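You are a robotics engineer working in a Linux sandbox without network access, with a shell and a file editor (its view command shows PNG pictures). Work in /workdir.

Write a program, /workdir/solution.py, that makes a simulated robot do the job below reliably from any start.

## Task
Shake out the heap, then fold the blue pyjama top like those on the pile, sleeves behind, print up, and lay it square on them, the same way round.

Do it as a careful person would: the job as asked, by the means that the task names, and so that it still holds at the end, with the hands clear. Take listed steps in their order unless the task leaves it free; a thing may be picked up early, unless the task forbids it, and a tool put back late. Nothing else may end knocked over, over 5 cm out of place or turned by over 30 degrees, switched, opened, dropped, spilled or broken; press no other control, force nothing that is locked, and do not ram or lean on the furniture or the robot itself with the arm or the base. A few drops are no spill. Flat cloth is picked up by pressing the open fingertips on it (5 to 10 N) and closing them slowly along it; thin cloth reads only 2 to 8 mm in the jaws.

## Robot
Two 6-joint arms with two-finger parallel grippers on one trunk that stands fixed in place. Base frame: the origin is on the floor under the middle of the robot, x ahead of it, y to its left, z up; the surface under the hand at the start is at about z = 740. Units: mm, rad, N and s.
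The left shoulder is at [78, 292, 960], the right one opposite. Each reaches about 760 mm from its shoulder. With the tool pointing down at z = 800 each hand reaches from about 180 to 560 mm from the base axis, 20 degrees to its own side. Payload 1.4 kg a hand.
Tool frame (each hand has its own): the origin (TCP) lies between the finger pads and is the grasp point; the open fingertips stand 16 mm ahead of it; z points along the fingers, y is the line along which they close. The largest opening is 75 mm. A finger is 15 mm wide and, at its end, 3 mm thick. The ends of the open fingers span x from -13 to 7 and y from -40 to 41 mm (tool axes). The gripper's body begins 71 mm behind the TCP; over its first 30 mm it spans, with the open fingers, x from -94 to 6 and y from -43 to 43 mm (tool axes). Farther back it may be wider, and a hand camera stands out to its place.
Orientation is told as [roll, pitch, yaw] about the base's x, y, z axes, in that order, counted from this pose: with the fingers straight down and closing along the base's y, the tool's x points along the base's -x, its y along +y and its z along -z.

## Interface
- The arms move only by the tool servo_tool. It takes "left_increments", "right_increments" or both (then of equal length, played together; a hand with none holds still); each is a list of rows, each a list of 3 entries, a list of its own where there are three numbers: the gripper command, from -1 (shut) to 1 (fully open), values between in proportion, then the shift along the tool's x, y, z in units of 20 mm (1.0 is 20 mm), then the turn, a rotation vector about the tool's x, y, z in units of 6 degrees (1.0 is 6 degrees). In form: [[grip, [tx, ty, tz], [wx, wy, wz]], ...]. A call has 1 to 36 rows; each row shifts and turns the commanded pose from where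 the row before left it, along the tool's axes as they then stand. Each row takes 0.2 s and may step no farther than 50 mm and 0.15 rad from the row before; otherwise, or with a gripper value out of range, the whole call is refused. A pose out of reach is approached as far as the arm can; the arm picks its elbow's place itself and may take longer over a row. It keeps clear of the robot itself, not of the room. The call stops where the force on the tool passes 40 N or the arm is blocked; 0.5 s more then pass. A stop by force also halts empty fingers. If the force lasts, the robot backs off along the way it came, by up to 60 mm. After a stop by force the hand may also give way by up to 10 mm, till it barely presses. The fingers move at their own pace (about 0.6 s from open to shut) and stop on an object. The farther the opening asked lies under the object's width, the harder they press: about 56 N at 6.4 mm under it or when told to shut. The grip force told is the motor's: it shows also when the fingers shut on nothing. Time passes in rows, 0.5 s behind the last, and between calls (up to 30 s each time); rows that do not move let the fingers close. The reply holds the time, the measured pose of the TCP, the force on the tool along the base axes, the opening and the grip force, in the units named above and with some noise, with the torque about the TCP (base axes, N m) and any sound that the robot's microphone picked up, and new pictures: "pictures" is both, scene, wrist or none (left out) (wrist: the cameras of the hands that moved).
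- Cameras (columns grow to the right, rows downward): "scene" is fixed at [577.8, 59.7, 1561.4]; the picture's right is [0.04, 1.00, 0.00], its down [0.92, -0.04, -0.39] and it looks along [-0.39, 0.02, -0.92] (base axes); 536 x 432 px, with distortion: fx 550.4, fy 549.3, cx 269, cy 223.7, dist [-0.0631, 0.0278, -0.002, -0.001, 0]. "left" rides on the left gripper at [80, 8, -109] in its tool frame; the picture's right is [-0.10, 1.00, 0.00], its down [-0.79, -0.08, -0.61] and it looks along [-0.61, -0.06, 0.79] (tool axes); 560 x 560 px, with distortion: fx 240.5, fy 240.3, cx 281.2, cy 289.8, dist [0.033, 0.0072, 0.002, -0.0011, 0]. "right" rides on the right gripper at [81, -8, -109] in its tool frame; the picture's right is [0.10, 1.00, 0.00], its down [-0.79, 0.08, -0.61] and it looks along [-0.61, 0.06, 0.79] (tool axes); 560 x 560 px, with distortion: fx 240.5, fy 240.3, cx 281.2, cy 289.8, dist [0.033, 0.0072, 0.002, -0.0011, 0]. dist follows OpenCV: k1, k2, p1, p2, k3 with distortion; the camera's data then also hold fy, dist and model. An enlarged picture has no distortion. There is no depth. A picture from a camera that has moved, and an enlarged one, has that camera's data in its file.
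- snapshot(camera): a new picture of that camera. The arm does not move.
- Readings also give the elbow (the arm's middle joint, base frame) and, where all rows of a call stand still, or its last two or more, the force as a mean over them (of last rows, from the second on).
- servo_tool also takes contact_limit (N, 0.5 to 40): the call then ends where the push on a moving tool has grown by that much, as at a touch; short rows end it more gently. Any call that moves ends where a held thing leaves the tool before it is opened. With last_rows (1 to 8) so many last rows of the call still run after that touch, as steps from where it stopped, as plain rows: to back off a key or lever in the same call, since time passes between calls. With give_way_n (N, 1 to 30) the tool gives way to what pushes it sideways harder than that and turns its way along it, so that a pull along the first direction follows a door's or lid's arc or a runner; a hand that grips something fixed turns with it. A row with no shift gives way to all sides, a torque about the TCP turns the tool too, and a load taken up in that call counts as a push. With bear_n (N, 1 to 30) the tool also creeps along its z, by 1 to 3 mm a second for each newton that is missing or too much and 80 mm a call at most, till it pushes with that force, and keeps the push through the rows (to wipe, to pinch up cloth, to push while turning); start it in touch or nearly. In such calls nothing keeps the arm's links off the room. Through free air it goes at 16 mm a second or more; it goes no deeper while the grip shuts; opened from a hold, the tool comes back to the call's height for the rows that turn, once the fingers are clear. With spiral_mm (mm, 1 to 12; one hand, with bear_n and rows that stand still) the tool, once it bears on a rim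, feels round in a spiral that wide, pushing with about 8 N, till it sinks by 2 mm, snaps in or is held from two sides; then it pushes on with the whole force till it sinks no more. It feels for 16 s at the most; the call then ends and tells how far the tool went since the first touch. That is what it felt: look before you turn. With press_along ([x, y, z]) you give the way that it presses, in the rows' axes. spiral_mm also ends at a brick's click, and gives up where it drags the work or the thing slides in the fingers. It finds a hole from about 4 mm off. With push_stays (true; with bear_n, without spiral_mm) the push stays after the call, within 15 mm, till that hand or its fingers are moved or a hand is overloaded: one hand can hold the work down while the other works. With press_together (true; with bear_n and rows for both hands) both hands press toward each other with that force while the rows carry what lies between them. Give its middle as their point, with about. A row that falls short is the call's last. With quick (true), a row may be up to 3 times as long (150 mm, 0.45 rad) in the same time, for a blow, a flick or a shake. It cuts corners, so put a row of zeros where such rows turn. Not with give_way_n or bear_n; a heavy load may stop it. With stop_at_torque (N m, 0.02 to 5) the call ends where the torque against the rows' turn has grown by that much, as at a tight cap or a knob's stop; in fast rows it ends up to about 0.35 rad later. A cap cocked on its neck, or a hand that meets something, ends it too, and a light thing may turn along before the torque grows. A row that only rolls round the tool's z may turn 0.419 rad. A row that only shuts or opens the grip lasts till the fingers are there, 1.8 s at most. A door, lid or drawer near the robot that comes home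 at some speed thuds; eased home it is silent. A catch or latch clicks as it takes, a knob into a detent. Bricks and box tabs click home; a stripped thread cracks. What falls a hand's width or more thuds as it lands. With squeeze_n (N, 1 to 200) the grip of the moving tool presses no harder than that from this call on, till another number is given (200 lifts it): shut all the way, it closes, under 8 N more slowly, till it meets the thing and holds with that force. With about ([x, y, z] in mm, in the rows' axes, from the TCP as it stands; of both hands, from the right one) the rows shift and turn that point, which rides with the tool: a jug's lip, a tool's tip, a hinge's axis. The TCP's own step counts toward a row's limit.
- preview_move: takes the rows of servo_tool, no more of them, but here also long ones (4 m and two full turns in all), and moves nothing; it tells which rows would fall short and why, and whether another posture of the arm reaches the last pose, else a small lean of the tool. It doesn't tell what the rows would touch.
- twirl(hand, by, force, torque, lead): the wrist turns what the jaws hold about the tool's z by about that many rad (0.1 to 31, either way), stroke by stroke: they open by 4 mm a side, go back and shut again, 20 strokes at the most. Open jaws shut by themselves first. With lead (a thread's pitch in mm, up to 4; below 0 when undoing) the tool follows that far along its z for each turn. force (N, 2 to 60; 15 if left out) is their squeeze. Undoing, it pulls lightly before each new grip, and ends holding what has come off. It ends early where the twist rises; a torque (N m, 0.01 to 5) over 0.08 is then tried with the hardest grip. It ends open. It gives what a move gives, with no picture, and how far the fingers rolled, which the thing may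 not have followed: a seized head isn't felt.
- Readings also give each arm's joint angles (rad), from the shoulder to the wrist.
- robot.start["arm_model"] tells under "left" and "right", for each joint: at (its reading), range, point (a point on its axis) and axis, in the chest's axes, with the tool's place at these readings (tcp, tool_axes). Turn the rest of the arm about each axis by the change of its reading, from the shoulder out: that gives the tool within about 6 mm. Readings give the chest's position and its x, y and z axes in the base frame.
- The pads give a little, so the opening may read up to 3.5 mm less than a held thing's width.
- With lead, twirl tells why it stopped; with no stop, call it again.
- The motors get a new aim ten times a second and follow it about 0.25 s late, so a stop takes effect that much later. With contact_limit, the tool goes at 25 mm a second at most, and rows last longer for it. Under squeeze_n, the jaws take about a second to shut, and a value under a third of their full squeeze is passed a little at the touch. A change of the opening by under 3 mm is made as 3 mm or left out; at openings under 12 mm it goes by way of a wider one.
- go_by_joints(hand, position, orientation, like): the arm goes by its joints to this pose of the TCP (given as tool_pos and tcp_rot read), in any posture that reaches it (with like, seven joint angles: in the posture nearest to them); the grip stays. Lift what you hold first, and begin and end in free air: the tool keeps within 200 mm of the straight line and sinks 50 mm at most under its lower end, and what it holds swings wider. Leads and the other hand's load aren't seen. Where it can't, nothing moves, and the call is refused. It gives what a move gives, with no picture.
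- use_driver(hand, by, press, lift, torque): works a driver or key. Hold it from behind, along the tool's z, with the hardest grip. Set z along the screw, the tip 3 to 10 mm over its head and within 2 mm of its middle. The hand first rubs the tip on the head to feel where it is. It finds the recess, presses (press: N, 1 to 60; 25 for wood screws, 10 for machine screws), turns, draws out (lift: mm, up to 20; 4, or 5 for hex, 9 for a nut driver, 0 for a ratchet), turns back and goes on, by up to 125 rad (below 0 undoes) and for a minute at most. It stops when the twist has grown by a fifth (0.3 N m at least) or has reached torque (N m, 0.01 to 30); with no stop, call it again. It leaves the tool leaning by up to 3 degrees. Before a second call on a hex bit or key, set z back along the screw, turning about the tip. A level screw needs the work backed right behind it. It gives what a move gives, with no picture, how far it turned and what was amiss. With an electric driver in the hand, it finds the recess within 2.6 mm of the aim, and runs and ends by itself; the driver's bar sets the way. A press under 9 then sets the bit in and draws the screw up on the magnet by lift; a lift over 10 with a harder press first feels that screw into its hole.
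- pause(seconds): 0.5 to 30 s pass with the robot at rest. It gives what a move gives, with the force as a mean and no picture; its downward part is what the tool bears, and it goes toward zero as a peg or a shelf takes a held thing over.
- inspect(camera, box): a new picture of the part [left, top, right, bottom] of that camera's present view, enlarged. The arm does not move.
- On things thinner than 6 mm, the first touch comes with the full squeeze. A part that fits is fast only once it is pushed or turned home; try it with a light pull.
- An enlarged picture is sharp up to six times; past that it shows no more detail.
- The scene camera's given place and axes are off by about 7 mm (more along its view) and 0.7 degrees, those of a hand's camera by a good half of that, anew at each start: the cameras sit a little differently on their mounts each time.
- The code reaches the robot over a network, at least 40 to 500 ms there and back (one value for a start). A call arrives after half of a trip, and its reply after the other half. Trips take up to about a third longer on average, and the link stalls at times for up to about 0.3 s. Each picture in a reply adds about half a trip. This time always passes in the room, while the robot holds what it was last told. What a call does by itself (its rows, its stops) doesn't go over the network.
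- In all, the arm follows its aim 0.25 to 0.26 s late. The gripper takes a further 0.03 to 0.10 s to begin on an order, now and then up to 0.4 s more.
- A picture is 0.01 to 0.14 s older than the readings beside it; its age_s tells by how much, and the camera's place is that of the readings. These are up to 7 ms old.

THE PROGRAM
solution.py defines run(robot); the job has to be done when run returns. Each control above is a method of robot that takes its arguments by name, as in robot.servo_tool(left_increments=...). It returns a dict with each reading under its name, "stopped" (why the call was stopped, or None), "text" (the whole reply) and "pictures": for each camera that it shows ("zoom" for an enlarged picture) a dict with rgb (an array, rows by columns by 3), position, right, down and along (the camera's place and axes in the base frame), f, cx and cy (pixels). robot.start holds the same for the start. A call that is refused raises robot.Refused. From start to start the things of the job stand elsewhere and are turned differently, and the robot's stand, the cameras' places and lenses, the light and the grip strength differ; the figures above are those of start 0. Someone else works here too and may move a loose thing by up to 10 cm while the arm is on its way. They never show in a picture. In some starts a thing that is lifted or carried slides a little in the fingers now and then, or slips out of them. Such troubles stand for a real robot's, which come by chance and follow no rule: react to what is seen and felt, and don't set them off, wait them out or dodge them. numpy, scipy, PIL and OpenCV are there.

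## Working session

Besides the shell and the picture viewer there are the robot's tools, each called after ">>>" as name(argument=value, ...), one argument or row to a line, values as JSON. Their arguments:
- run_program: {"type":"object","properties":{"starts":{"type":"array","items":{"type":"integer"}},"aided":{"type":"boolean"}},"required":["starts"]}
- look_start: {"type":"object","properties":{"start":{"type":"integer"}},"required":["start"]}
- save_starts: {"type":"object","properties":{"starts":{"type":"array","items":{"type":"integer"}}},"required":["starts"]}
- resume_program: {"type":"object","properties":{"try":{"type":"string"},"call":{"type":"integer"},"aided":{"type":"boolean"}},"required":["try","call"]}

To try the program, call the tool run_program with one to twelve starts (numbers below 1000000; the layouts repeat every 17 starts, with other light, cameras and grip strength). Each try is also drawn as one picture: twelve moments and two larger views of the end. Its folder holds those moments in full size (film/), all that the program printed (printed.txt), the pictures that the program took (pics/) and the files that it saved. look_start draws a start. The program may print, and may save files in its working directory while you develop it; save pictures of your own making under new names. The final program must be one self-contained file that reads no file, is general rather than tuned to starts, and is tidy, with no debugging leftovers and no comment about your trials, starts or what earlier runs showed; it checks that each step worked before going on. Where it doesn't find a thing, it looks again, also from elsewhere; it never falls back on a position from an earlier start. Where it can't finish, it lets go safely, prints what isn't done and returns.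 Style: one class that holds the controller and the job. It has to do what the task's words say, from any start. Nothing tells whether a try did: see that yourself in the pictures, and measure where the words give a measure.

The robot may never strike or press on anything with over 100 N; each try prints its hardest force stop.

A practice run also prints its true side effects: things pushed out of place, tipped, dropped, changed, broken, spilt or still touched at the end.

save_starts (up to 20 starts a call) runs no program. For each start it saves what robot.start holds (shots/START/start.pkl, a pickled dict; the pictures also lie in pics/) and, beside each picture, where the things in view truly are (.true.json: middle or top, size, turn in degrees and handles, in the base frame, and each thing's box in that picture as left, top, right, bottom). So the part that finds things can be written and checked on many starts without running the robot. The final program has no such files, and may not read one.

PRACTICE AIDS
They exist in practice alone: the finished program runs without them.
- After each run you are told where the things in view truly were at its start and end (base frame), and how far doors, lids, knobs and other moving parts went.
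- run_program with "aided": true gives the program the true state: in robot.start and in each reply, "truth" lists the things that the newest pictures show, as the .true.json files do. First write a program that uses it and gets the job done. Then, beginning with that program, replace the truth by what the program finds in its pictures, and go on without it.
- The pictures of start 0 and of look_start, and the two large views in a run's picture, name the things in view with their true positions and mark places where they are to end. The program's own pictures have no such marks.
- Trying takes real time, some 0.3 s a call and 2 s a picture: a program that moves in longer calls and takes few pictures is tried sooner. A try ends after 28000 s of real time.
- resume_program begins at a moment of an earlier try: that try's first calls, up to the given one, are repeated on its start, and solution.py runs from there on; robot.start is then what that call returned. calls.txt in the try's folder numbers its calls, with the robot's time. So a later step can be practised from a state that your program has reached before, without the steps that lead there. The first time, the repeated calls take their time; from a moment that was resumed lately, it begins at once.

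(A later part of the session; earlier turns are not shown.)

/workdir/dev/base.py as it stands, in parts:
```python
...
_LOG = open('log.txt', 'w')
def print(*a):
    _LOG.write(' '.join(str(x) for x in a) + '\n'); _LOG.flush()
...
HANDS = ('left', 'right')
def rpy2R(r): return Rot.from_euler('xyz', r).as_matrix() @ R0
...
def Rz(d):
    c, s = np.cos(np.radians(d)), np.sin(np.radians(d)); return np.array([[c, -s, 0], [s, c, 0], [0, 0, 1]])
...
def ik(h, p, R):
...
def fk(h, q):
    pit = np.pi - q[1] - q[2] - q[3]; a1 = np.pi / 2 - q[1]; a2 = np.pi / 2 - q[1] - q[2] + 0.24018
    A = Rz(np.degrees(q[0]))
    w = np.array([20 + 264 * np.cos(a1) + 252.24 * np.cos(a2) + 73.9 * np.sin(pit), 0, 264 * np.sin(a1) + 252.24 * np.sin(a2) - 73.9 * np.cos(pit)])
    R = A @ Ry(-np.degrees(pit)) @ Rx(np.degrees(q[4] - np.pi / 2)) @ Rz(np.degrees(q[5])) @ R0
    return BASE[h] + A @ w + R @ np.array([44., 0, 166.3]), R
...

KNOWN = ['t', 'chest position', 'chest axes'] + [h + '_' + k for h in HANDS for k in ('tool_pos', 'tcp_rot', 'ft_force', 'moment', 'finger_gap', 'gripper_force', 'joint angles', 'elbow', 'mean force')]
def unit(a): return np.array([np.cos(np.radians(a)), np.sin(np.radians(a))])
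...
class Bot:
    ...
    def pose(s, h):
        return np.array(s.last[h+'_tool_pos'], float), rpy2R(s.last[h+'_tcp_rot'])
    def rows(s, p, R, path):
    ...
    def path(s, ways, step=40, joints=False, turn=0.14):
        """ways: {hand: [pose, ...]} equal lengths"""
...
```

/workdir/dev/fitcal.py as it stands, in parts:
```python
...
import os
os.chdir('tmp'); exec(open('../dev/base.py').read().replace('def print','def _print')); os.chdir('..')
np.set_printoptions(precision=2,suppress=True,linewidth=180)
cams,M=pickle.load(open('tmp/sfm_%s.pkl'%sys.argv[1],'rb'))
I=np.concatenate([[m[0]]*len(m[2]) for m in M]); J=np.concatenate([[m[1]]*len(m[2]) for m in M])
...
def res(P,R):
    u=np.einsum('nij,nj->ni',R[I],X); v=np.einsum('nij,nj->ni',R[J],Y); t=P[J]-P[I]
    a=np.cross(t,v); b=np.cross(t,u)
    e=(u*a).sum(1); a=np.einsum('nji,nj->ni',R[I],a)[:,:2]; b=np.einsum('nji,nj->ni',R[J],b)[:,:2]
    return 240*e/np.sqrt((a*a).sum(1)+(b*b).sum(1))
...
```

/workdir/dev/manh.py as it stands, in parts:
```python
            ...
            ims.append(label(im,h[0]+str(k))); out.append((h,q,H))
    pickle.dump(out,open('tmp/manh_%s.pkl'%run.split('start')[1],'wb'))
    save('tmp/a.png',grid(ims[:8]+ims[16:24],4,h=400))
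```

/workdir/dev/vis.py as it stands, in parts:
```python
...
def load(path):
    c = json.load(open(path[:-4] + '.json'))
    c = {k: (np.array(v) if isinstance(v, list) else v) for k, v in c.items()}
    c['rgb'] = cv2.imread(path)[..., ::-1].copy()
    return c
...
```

View /workdir/tmp/a.png

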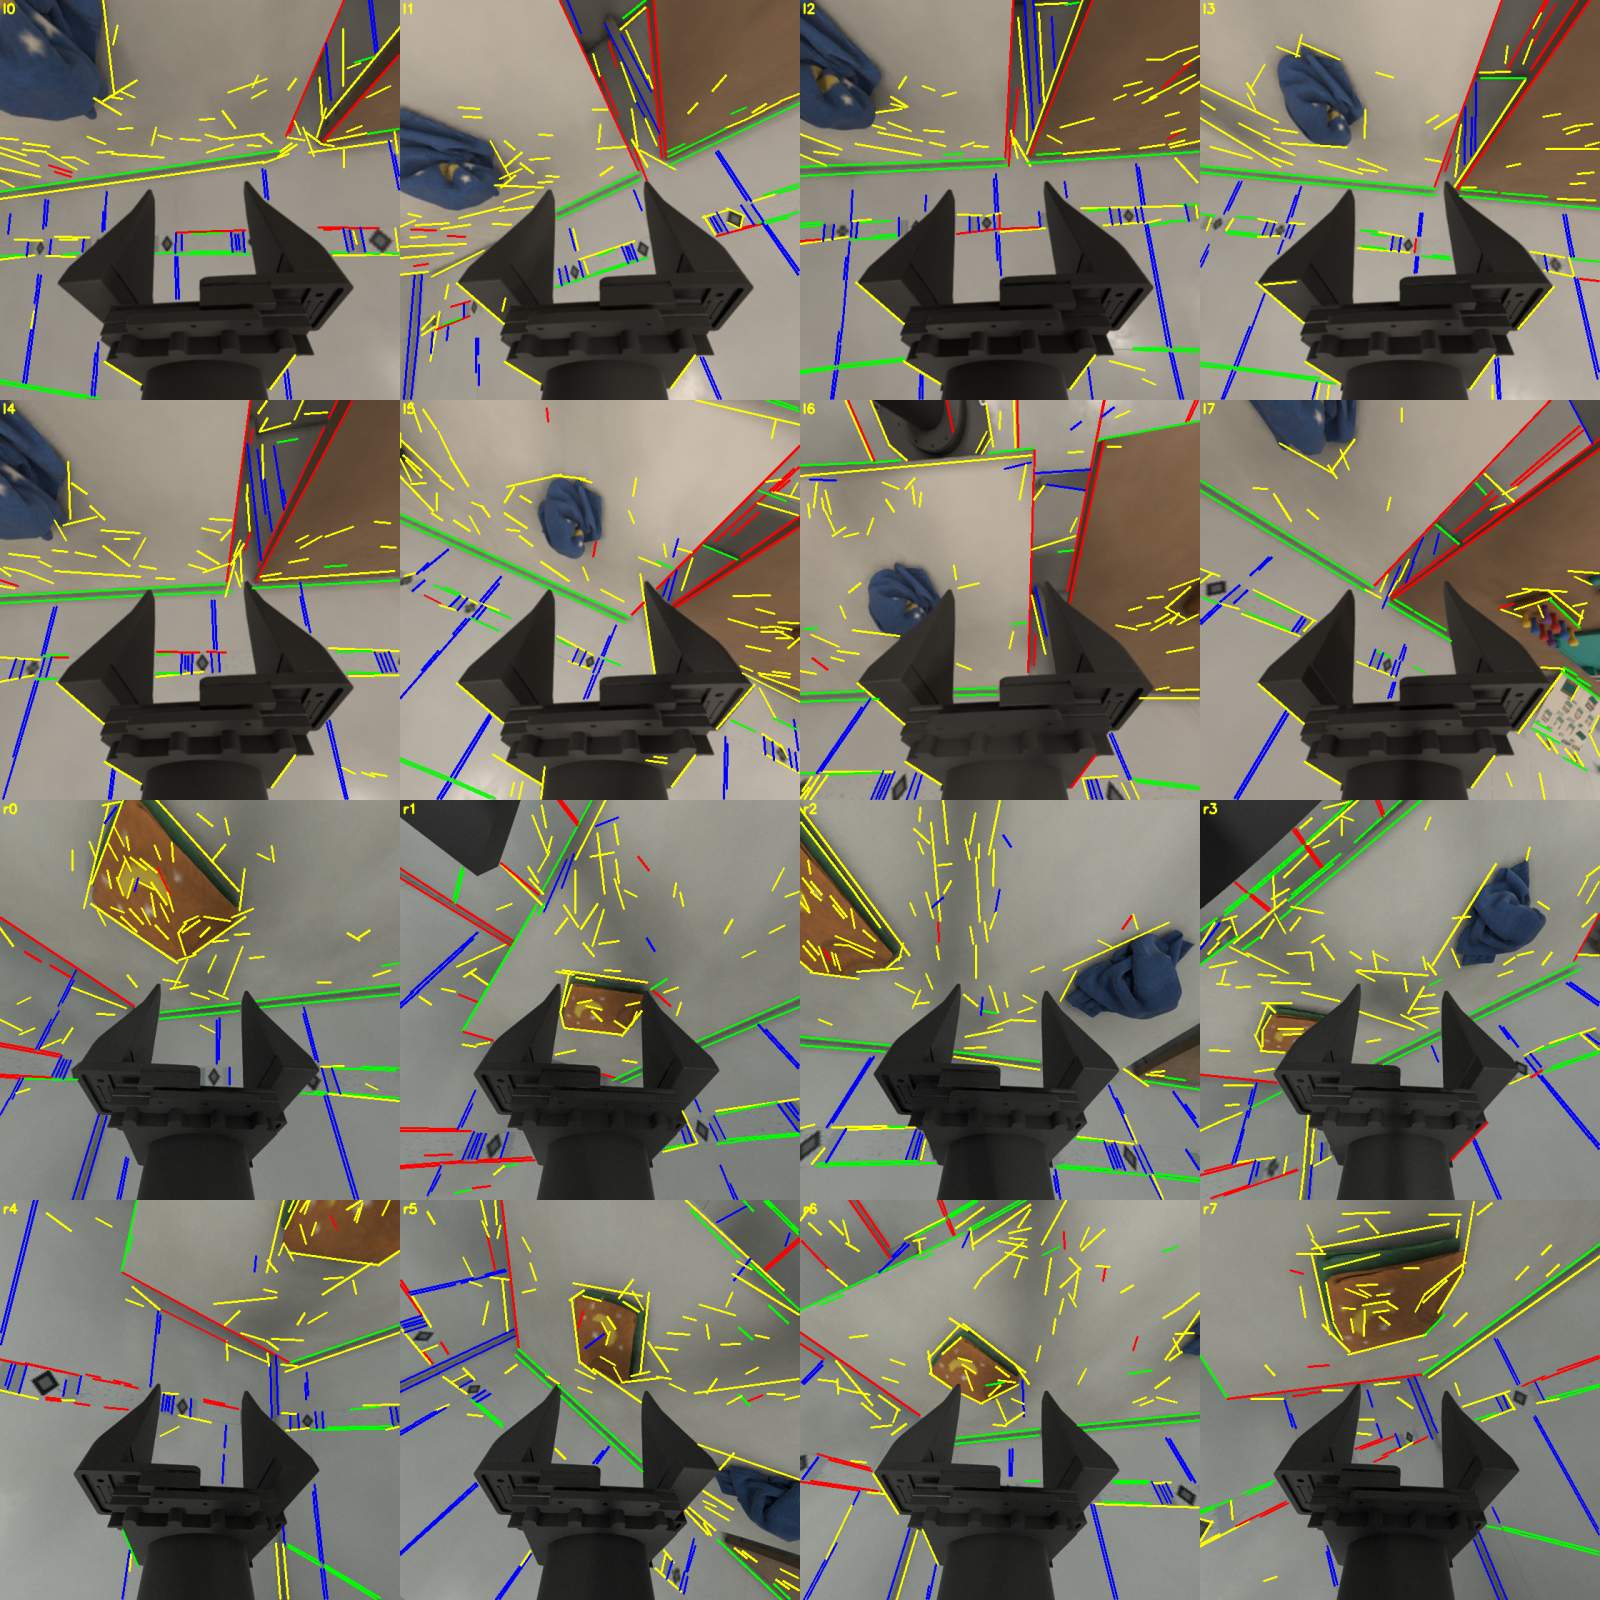

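```bash
cd /workdir
python3 dev/manh.py runs/009_start4 > tmp/m4.txt; python3 dev/manh.py runs/009_start5 > tmp/m5.txt; cat > dev/fitcal2.py <<'EOF'
import sys; sys.path.insert(0,'dev')
import numpy as np, pickle
from scipy.spatial.transform import Rotation as Rot
from scipy.optimize import least_squares
import os
os.chdir('tmp'); exec(open('../dev/base.py').read().replace('def print','def _print')); os.chdir('..')
np.set_printoptions(precision=2,suppress=True,linewidth=180)
for S in '854':
  cams,M=pickle.load(open('tmp/sfm_%s.pkl'%S,'rb')); man=pickle.load(open('tmp/manh_%s.pkl'%S,'rb'))
  for c,m in zip(cams,man):
    h=c['h']; c['p']=np.array(c['read'][h+'_tool_pos']); c['T']=rpy2R(c['read'][h+'_tcp_rot']); c['q']=ik(h,c['p'],c['T'])
    c['cp']=c['T'].T@(c['position']-c['p']); c['cR']=c['T'].T@c['R']; c['Q']=m[1]; c['H']=m[2]
  E=lambda r: Rot.from_rotvec(np.radians(r)).as_matrix()
  for h in HANDS:
    cs=[c for c in cams if c['h']==h]
    def f(x,prior=True):
        r=[]
        for c in cs:
            p,T=fk(h,c['q']+np.radians([0,x[0],0,0,x[1],x[2]])); R=T@E(x[3:6])@c['cR']
            r.append(np.degrees(Rot.from_matrix(Rz(x[6])@c['Q']@R.T).as_rotvec()))
        if not prior: return np.array(r)
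        return np.r_[np.ravel(r)/0.2,x[:3]/4,x[3:6]/1]
    x=least_squares(f,np.zeros(7),loss='soft_l1').x
    r=f(x,False); print(S,h,'pitch,q4,q5',x[:3],'mount',x[3:6],'yaw',x[6].round(2),'rms',r.std(0))
    if S=='8':
      for c,e in zip(cs,r): print('    ',np.degrees(c['q']).round(),Rz(-np.degrees(c['q'][0]))@e)
EOF
python3 dev/fitcal2.py
```

```text
8 left pitch,q4,q5 [ 3.47 -1.64  0.36] mount [-0.01 -0.34 -0.02] yaw -0.66 rms [0.13 0.36 0.17]
     [-12.  12. 108.  12.  90.   0.] [ 0.09  0.09 -0.15]
     [ -0.  -7. 117.  30.  92. -24.] [-0.02  0.05  0.03]
     [  3. -29. 129.  31.  91.  -0.] [-0.12  0.24 -0.09]
     [ -7. -29. 118.  52.  88.  12.] [ 0.21 -0.07  0.21]
     [ -1.   7. 108.  25.  90.   0.] [-0.21  0.1  -0.12]
     [-15. -34. 118.  60.  84.  37.] [ 0.24 -0.18  0.1 ]
     [-0.  7. 92. 80. 90.  0.] [-0.21 -1.3  -0.29]
     [ 4. -4. 88. 66. 87. 38.] [ 0.02  0.09 -0.03]
     [-28. -33. 135.  40.  89.   0.] [0.06 0.07 0.05]
     [-26. -10. 118.  58.  91. -21.] [-0.02  0.08 -0.05]
     [ 4.  5. 75. 66. 90. -1.] [ 0.03  0.16 -0.2 ]
     [ -1.  -8.  93.  68.  93. -42.] [-0.1  -0.14  0.16]
     [  2.  -2. 101.  69.  90.  -1.] [ 0.15 -0.14  0.03]
     [  2.   2.  87.  72.  91. -14.] [ 0.01 -0.5   0.33]
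     [  3. -15. 131.  20.  90.  -0.] [-0.15  0.18 -0.16]
     [ -0.  -4. 115.  31.  94. -60.] [-0.01 -0.06  0.3 ]
8 right pitch,q4,q5 [ 2.15 -0.56  0.4 ] mount [-0.36 -0.35 -0.02] yaw -0.48 rms [0.33 0.22 0.33]
     [-26.  20.  78.  56.  90.   0.] [ 0.03 -0.22  0.56]
     [-27.  -4. 104.  70.  90. -28.] [-0.02 -0.02  0.42]
     [ 6. 21. 79. 71. 91. -0.] [-0.27  0.25 -0.68]
     [ 14. -23. 115.  67.  94. -50.] [-0.64 -0.61 -0.04]
     [-61.  10.  77.  50.  90.  -1.] [0.41 0.33 0.34]
     [-29. -28. 120.  49.  82.  55.] [-0.08 -0.17 -0.33]
     [-26. -12. 100.  73.  90.   1.] [-0.07 -0.24  0.02]
     [-40. -13. 134.  10.  95. -31.] [0.03 0.01 0.03]
     [-56. -11. 113.  44.  91.  -0.] [0.38 0.37 0.08]
     [-32.  -1.  82.  60.  87.  36.] [ 0.06 -0.25 -0.08]
     [-61.  19.  84.  69.  89.   0.] [0.19 0.04 0.48]
     [ 23. -18. 130.  27.  95. -46.] [-0.72  0.4  -0.52]
     [-29.  23.  65.  56.  91.  -0.] [ 0.04  0.21 -0.21]
     [-27. -46. 134.  44.  97. -23.] [-0.22  0.01 -0.19]
     [-38.  17.  94.  27.  90.  -1.] [0.12 0.16 0.11]
     [-28.  13.  82.  79.  90. -34.] [ 0.39 -0.08  0.01]
5 left pitch,q4,q5 [ 2.99  2.3  -0.58] mount [ 0.18 -0.2   0.04] yaw 0.32 rms [0.18 0.49 0.55]
5 right pitch,q4,q5 [-2.2   2.31  1.85] mount [-0.16  0.07 -0.11] yaw 0.44 rms [0.35 0.19 1.45]
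4 left pitch,q4,q5 [-2.16 -2.06  0.87] mount [-1.01 -0.42 -0.05] yaw -0.41 rms [0.13 0.42 0.39]
4 right pitch,q4,q5 [-3.34 -1.51 -1.24] mount [-0.31  0.15  0.07] yaw -0.83 rms [0.25 0.17 0.27]
```

```bash
cd /workdir; cat > dev/fitcal3.py <<'EOF'
import sys; sys.path.insert(0,'dev')
import numpy as np, pickle
from scipy.spatial.transform import Rotation as Rot
from scipy.optimize import least_squares
import os
os.chdir('tmp'); exec(open('../dev/base.py').read().replace('def print','def _print')); os.chdir('..')
np.set_printoptions(precision=2,suppress=True,linewidth=180)
E=lambda r: Rot.from_rotvec(np.radians(r)).as_matrix()
S=sys.argv[1]
cams,M=pickle.load(open('tmp/sfm_%s.pkl'%S,'rb')); man=pickle.load(open('tmp/manh_%s.pkl'%S,'rb'))
for c,m in zip(cams,man):
    h=c['h']; c['p']=np.array(c['read'][h+'_tool_pos']); c['T']=rpy2R(c['read'][h+'_tcp_rot']); c['q']=ik(h,c['p'],c['T'])
    c['cp']=c['T'].T@(c['position']-c['p']); c['cR']=c['T'].T@c['R']; c['Q']=m[1]; c['H']=m[2]
I=np.concatenate([[m[0]]*len(m[2]) for m in M]); J=np.concatenate([[m[1]]*len(m[2]) for m in M])
X=np.concatenate([m[2] for m in M]); Y=np.concatenate([m[3] for m in M])
X=np.c_[X,np.ones(len(X))]; Y=np.c_[Y,np.ones(len(Y))]
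def res(P,R):
    u=np.einsum('nij,nj->ni',R[I],X); v=np.einsum('nij,nj->ni',R[J],Y); t=P[J]-P[I]
    a=np.cross(t,v); b=np.cross(t,u)
    e=(u*a).sum(1); a=np.einsum('nji,nj->ni',R[I],a)[:,:2]; b=np.einsum('nji,nj->ni',R[J],b)[:,:2]
    return 240*e/np.sqrt((a*a).sum(1)+(b*b).sum(1))
def tri(P,R):
    u=np.einsum('nij,nj->ni',R[I],X); v=np.einsum('nij,nj->ni',R[J],Y); t=P[J]-P[I]; n=np.cross(u,v)
    s=(np.cross(t,v)*n).sum(1)/(n*n).sum(1); return P[I]+u*s[:,None]
P0=np.array([c['position'] for c in cams]); R0_=np.array([c['Q'] for c in cams])
W=tri(P0,R0_); r=res(P0,R0_); ok=(np.abs(r)<8)&(((W[:,2]<870)&(W[:,2]>700))|((W[:,0]>850)&(W[:,0]<1100)))
print(len(ok),ok.sum(),(ok&(W[:,2]<870)).sum()); I,J,X,Y=I[ok],J[ok],X[ok],Y[ok]
def model(x,kind):
    P=[];R=[];pr=[];D=[]
    for k,c in enumerate(cams):
        y=x[:15] if c['h']=='left' else x[15:30]
        p,T=fk(c['h'],c['q']+np.radians(y[:6]))
        if kind=='tcp': p=c['p']
        p=p+y[12:15]*(kind=='joint+base'); D.append(p-c['p'])
        T2=T@E(y[6:9]); P.append(p+T@(c['cp']+y[9:12])); Rm=E(x[31+3*k:34+3*k])@T2@c['cR']; R.append(Rm)
        pr.append(np.degrees(Rot.from_matrix(Rz(x[30])@c['Q']@Rm.T).as_rotvec())/0.2)
    return np.array(P),np.array(R),np.ravel(pr),np.array(D)
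for kind in ('tcp','joint','joint+base'):
    sig=np.array([1,2,2,3,3,3,.4,.4,.4,2.5,2.5,2.5,10,10,10]*2+[50]+[0.3]*96,float); x=np.zeros(len(sig))
    for sc in (4,0.6):
        def f(x):
            P,R,pr,_=model(x,kind); r=res(P,R); return np.r_[np.sign(r)*np.sqrt(sc*sc*np.log1p((r/sc)**2))/0.6,np.sign(pr)*np.sqrt(4*np.log1p(pr*pr/4)),x/sig]
        o=least_squares(f,x,max_nfev=8); x=o.x
    P,R,pr,D=model(x,kind); r=np.abs(res(P,R))
    print(S,kind,'cost %.0f'%o.cost,'median %.2f'%np.median(r),'yaw %.2f'%x[30]); print(x[:30].reshape(2,-1)); print('  tcp err',D[:16].mean(0),D[:16].std(0),D[16:].mean(0),D[16:].std(0))
EOF
(python3 dev/fitcal3.py 8 > tmp/o8.txt &  OMP_NUM_THREADS=1 python3 dev/fitcal3.py 4 > tmp/o4.txt; wait;  python3 dev/fitcal3.py 5 > tmp/o5.txt); cat tmp/o8.txt tmp/o4.txt tmp/o5.txt
```

```text
2134 1685 915
8 tcp cost 368 median 0.19 yaw 0.13
[[ 0.79  0.76  0.76  1.7  -1.43  0.34  0.23 -0.16 -0.11  3.87  3.21  0.93 -0.    0.    0.  ]
 [ 0.59  0.52  0.52  1.18 -0.63  0.41 -0.33 -0.44  0.04  8.67 -2.41 -8.01 -0.    0.    0.  ]]
  tcp err [0. 0. 0.] [0. 0. 0.] [0. 0. 0.] [0. 0. 0.]
8 joint cost 303 median 0.17 yaw 0.38
[[ 0.67  0.07 -0.17  3.49 -1.38  0.56  0.08 -0.31 -0.16 -2.25  2.52  2.4   0.   -0.   -0.  ]
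 [ 0.81  0.09  0.05  2.15 -0.67  0.56 -0.4  -0.46  0.03  5.74 -1.11 -7.14 -0.   -0.   -0.  ]]
  tcp err [-12.71   0.19  -4.54] [0.98 2.1  3.19] [-5.84  5.45 -3.72] [2.55 3.19 2.31]
8 joint+base cost 303 median 0.17 yaw -0.16
[[ 0.17  0.03 -0.14  3.5  -1.4   0.53  0.08 -0.31 -0.16 -2.27  2.5   2.31  3.68 -0.42 -0.71]
 [ 0.25  0.11  0.12  2.07 -0.66  0.56 -0.39 -0.46  0.03  5.64 -1.   -6.92 -3.68  0.42  0.71]]
  tcp err [-9.38 -2.9  -5.21] [1.   2.33 3.19] [-10.83   3.27  -3.43] [1.43 3.18 2.3 ]
3330 2261 1170
4 tcp cost 540 median 0.20 yaw -0.07
[[ 0.33 -0.47 -0.47 -1.06 -1.35  0.87 -0.22 -0.59 -0.03 -4.63  0.01  6.4  -0.    0.    0.  ]
 [ 0.94 -0.76 -0.76 -1.7  -1.43 -1.67 -0.14  0.04 -0.24 -3.78  6.83 -3.89 -0.    0.    0.  ]]
  tcp err [0. 0. 0.] [0. 0. 0.] [0. 0. 0.] [0. 0. 0.]
4 joint cost 466 median 0.17 yaw 0.40
[[ 0.72 -0.26  0.29 -2.23 -1.15  0.87 -0.06 -0.46 -0.12 -1.58  1.76  4.05  0.    0.    0.  ]
 [ 1.06  0.18 -0.03 -3.22 -1.54 -1.34 -0.4  -0.07 -0.16  1.53  3.32 -7.72  0.    0.   -0.  ]]
  tcp err [ 6.95 -0.38  3.24] [0.7  1.76 2.03] [11.7  -2.99  3.95] [1.74 4.67 3.38]
4 joint+base cost 464 median 0.17 yaw -0.23
[[ 0.05 -0.22  0.36 -2.26 -1.14  0.89 -0.07 -0.48 -0.12 -1.35  1.88  4.39  4.17  1.44  1.78]
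 [ 0.46  0.17 -0.3  -3.02 -1.54 -1.35 -0.39 -0.03 -0.16  1.63  3.26 -8.23 -4.17 -1.44 -1.78]]
  tcp err [10.83 -2.65  4.49] [1.09 1.14 1.99] [ 6.   -7.41  3.47] [2.59 4.4  3.43]
1452 867 429
5 tcp cost 304 median 0.25 yaw 0.07
[[-0.06  0.71  0.71  1.59  1.96 -0.72 -0.09 -0.09  0.03  4.78  0.12  2.01 -0.    0.   -0.  ]
 [-0.36 -0.52 -0.52 -1.17  2.25  1.93 -0.17  0.13 -0.03 -3.81  0.65  0.89 -0.   -0.    0.  ]]
  tcp err [0. 0. 0.] [0. 0. 0.] [0. 0. 0.] [0. 0. 0.]
5 joint cost 268 median 0.21 yaw 0.96
[[ 0.54  0.   -0.42  3.39  2.18 -0.47  0.   -0.12  0.05 -0.31 -0.81 -1.14  0.    0.   -0.  ]
 [ 0.4  -0.17 -0.25 -1.84  2.35  1.97 -0.12  0.18 -0.08  0.16  0.9   0.23 -0.    0.    0.  ]]
  tcp err [-10.9   10.18  -2.39] [2.27 1.58 2.95] [9.28 3.08 5.4 ] [2.84 3.56 2.07]
5 joint+base cost 266 median 0.22 yaw 0.47
[[ 0.12 -0.33 -0.16  3.44  2.16 -0.54  0.02 -0.13  0.04 -1.19 -0.67 -1.87  0.09 -7.3  -1.41]
 [-0.1  -0.19 -0.   -2.05  2.34  1.96 -0.12  0.17 -0.09  0.03  1.07  0.72 -0.09  7.3   1.41]]
  tcp err [-12.23   0.78  -3.68] [2.06 1.93 3.1 ] [7.87 7.95 5.76] [1.92 3.3  2.05]
```

```bash
cd /workdir
df -h /workdir | tail -1; du -sh runs; grep -A2 'real' runs/009_start8/log.txt | head -24 | cut -c1-130; cat runs/009_start8/pics/001_left.json; python3 - <<'EOF'
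import pickle
s=pickle.load(open('/workdir/shots/3/start.pkl','rb'))
print(s.keys()); print({k:(v if k!='rgb' else v.shape) for k,v in s['pictures']['left'].items()})
import numpy as np
for k in range(17):
    s=pickle.load(open('/workdir/shots/%d/start.pkl'%k,'rb')); print(k,s['left_tool_pos'],s['left_tcp_rot'],s['right_tool_pos'],s['right_tcp_rot'],np.round(s['pictures']['scene']['position']))
EOF
```

```text
/dev/vda        252G  1.9G   80G   3% /
414M	runs
t 3.7 real 3.9  
    left cmd [517. 205. 949.] err [-0.7 -0.5  6.1] [-0.3 -0.4  0.2] F [-0.7, -0.4, 1.9] gap 74.9
    right cmd [ 453. -488. 1002.] err [-7.   1.1  1.4] [ 0.1  0.6 -0.2] F [-4.5, 2.5, -1.4] gap 74.9
t 5.8 real 3.0  
    left cmd [419. 325. 986.] err [ 4.  -3.3 -0. ] [-0.6 -0.6 -0.1] F [4.4, -1.5, 1.9] gap 74.9
    right cmd [ 296. -397. 1001.] err [ 3.3 -1.2 -1.6] [-0.7 -0.   0.7] F [3.1, -0.7, 1.9] gap 74.9
t 8.6 real 2.8  
    left cmd [ 352.  319. 1017.] err [ 2.1  0.2 -0. ] [0.5 0.2 0. ] F [2.8, -1.1, 1.4] gap 74.9
    right cmd [ 419. -262.  975.] err [0.  0.8 0.2] [ 0.7 -0.5 -0.4] F [-4.6, -0.3, -1.8] gap 74.9
t 10.9 real 2.6  
    left cmd [ 305.  250. 1045.] err [ 2.4  2.8 -5.4] [0.5 0.1 0.2] F [0.5, 1.2, -2.1] gap 74.9
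    right cmd [ 266. -198. 1026.] err [-0.4 -2.6 -0.8] [-0.8  0.7 -0.3] F [2.0, -0.1, 1.3] gap 74.9
t 15.1 real 4.2  
    left cmd [485. 296. 958.] err [-5.9 -2.3 -2.5] [-0.5  0.8 -0.1] F [-3.9, -0.3, -2.1] gap 74.9
    right cmd [ 272. -689. 1092.] err [ 2.   5.8 -1.9] [ 0.7 -0.3  0.3] F [-1.1, 3.8, -2.5] gap 74.9
t 18.4 real 3.3  
    left cmd [ 257.  199. 1049.] err [4.1 1.1 1.9] [ 0.4 -1.   0.3] F [2.1, 0.3, 2.1] gap 74.9
    right cmd [ 270. -479. 1048.] err [-0.6 -1.1 -0.3] [ 0.7  0.3 -0.5] F [1.3, -2.3, 2.2] gap 74.9
t 21.1 real 2.9  
    left cmd [326. 300. 999.] err [-0.7 -3.   0. ] [-0.4 -0.6  0.2] F [-5.9, -0.6, -4.4] gap 74.9
    right cmd [ 283. -408. 1047.] err [-0.9 -2.7 -0.7] [-0.8 -0.1  0.2] F [-2.0, 0.3, -1.6] gap 74.9
t 23.7 real 3.7  
    left cmd [ 392.  286. 1093.] err [-2.2 -0.1 -8.4] [ 0.3  1.7 -0.1] F [1.3, -0.2, 0.1] gap 74.9
    right cmd [ 359. -503.  959.] err [-2.4  0.3 -1.4] [-0.2  0.7  0.5] F [3.3, -0.9, 2.1] gap 74.9
{"position": [385.4, 239.6, 968.9], "right": [0.2626, 0.9625, 0.0695], "down": [0.0569, -0.0874, 0.9945], "along": [0.9633, -0.2572, -0.0778], "f": 240.5, "cx": 281.2, "cy": 289.8, "fy": 240.3, "dist": [0.033, 0.0072, 0.002, -0.0011, 0], "model": "radial", "age_s": 0.036}dict_keys(['stopped', 'text', 't', 'left_tool_pos', 'left_tcp_rot', 'left_ft_force', 'left_moment', 'left_finger_gap', 'left_gripper_force', 'left_joint angles', 'left_elbow', 'right_tool_pos', 'right_tcp_rot', 'right_ft_force', 'right_moment', 'right_finger_gap', 'right_gripper_force', 'right_joint angles', 'right_elbow', 'chest position', 'chest axes', 'pictures', 'arm_model'])
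{'position': array([ 257.8,  261.5, 1114.2]), 'right': array([ 0.0977,  0.9951, -0.0096]), 'down': array([ 0.7809, -0.0706,  0.6207]), 'along': array([ 0.617 , -0.0681, -0.7839]), 'f': 240.5, 'cx': 281.2, 'cy': 289.8, 'fy': 240.3, 'dist': array([ 0.033 ,  0.0072,  0.002 , -0.0011,  0.    ]), 'model': 'radial', 'age_s': 0.024, 'rgb': (560, 560, 3)}
0 [274.8, 190.3, 1033.7] [-0.007, -0.007, -0.005] [269.2, -54.9, 982.3] [0.004, -0.014, 0.003] [ 578.   60. 1561.]
1 [269.9, -34.9, 985.1] [-0.016, 0.0, -0.007] [257.5, -297.8, 981.1] [0.012, -0.007, 0.004] [ 359. -376. 1595.]
2 [304.3, 136.1, 983.0] [-0.017, -0.002, 0.0] [278.7, -180.9, 1025.8] [0.017, -0.002, 0.003] [ -68.   66. 1899.]
3 [338.4, 252.1, 1005.7] [-0.011, -0.011, 0.0] [271.5, -25.0, 983.4] [0.017, -0.002, 0.005] [ 161.  230. 1584.]
4 [298.8, 145.8, 1029.8] [-0.016, -0.002, -0.005] [250.1, -100.0, 1014.0] [-0.003, 0.019, 0.005] [ 383.   91. 1611.]
5 [306.0, 140.6, 982.8] [-0.002, -0.019, 0.0] [267.4, -61.9, 981.9] [-0.004, -0.01, 0.005] [ 101.   86. 1950.]
6 [318.1, 233.5, 982.0] [-0.009, -0.007, -0.003] [271.9, -38.2, 982.0] [0.002, -0.012, 0.007] [ 232.   60. 1602.]
7 [338.8, 204.7, 982.7] [-0.007, -0.01, 0.0] [265.9, -71.1, 981.9] [0.0, -0.012, 0.003] [ 195.  157. 1608.]
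8 [297.5, 150.7, 982.2] [-0.021, -0.009, -0.004] [266.9, -68.0, 982.5] [0.003, -0.017, 0.002] [ 350. -196. 1577.]
9 [253.3, 301.1, 981.2] [-0.009, -0.009, -0.013] [272.0, 44.4, 982.2] [0.009, -0.019, 0.004] [ 140.   64. 1596.]
10 [302.9, 138.4, 982.3] [-0.013, 0.003, -0.001] [259.1, -92.0, 1009.4] [-0.005, -0.012, 0.007] [ 365.  199. 1578.]
11 [328.3, 222.3, 982.5] [0.002, -0.01, -0.002] [265.7, -60.1, 1009.1] [0.011, -0.001, 0.005] [ 180.  179. 1607.]
12 [328.6, 225.1, 981.8] [0.005, -0.018, 0.0] [266.5, -67.5, 982.1] [0.0, -0.014, 0.005] [ 299.   94. 1614.]
13 [301.8, 136.6, 1017.3] [-0.007, 0.01, -0.003] [302.7, -130.6, 982.6] [-0.002, 0.021, 0.005] [ 218.  -64. 1586.]
14 [356.2, 240.2, 983.0] [-0.01, -0.014, -0.003] [255.6, -94.8, 1020.6] [0.014, -0.002, 0.002] [ 191.  139. 1597.]
15 [330.3, 215.1, 981.7] [-0.014, -0.002, -0.004] [270.0, -60.0, 1017.5] [0.012, -0.021, -0.002] [  26.  140. 1587.]
16 [272.0, 41.7, 982.7] [-0.004, -0.016, -0.005] [306.6, -248.2, 1028.2] [0.01, -0.007, 0.002] [ 121. -164. 1593.]
```

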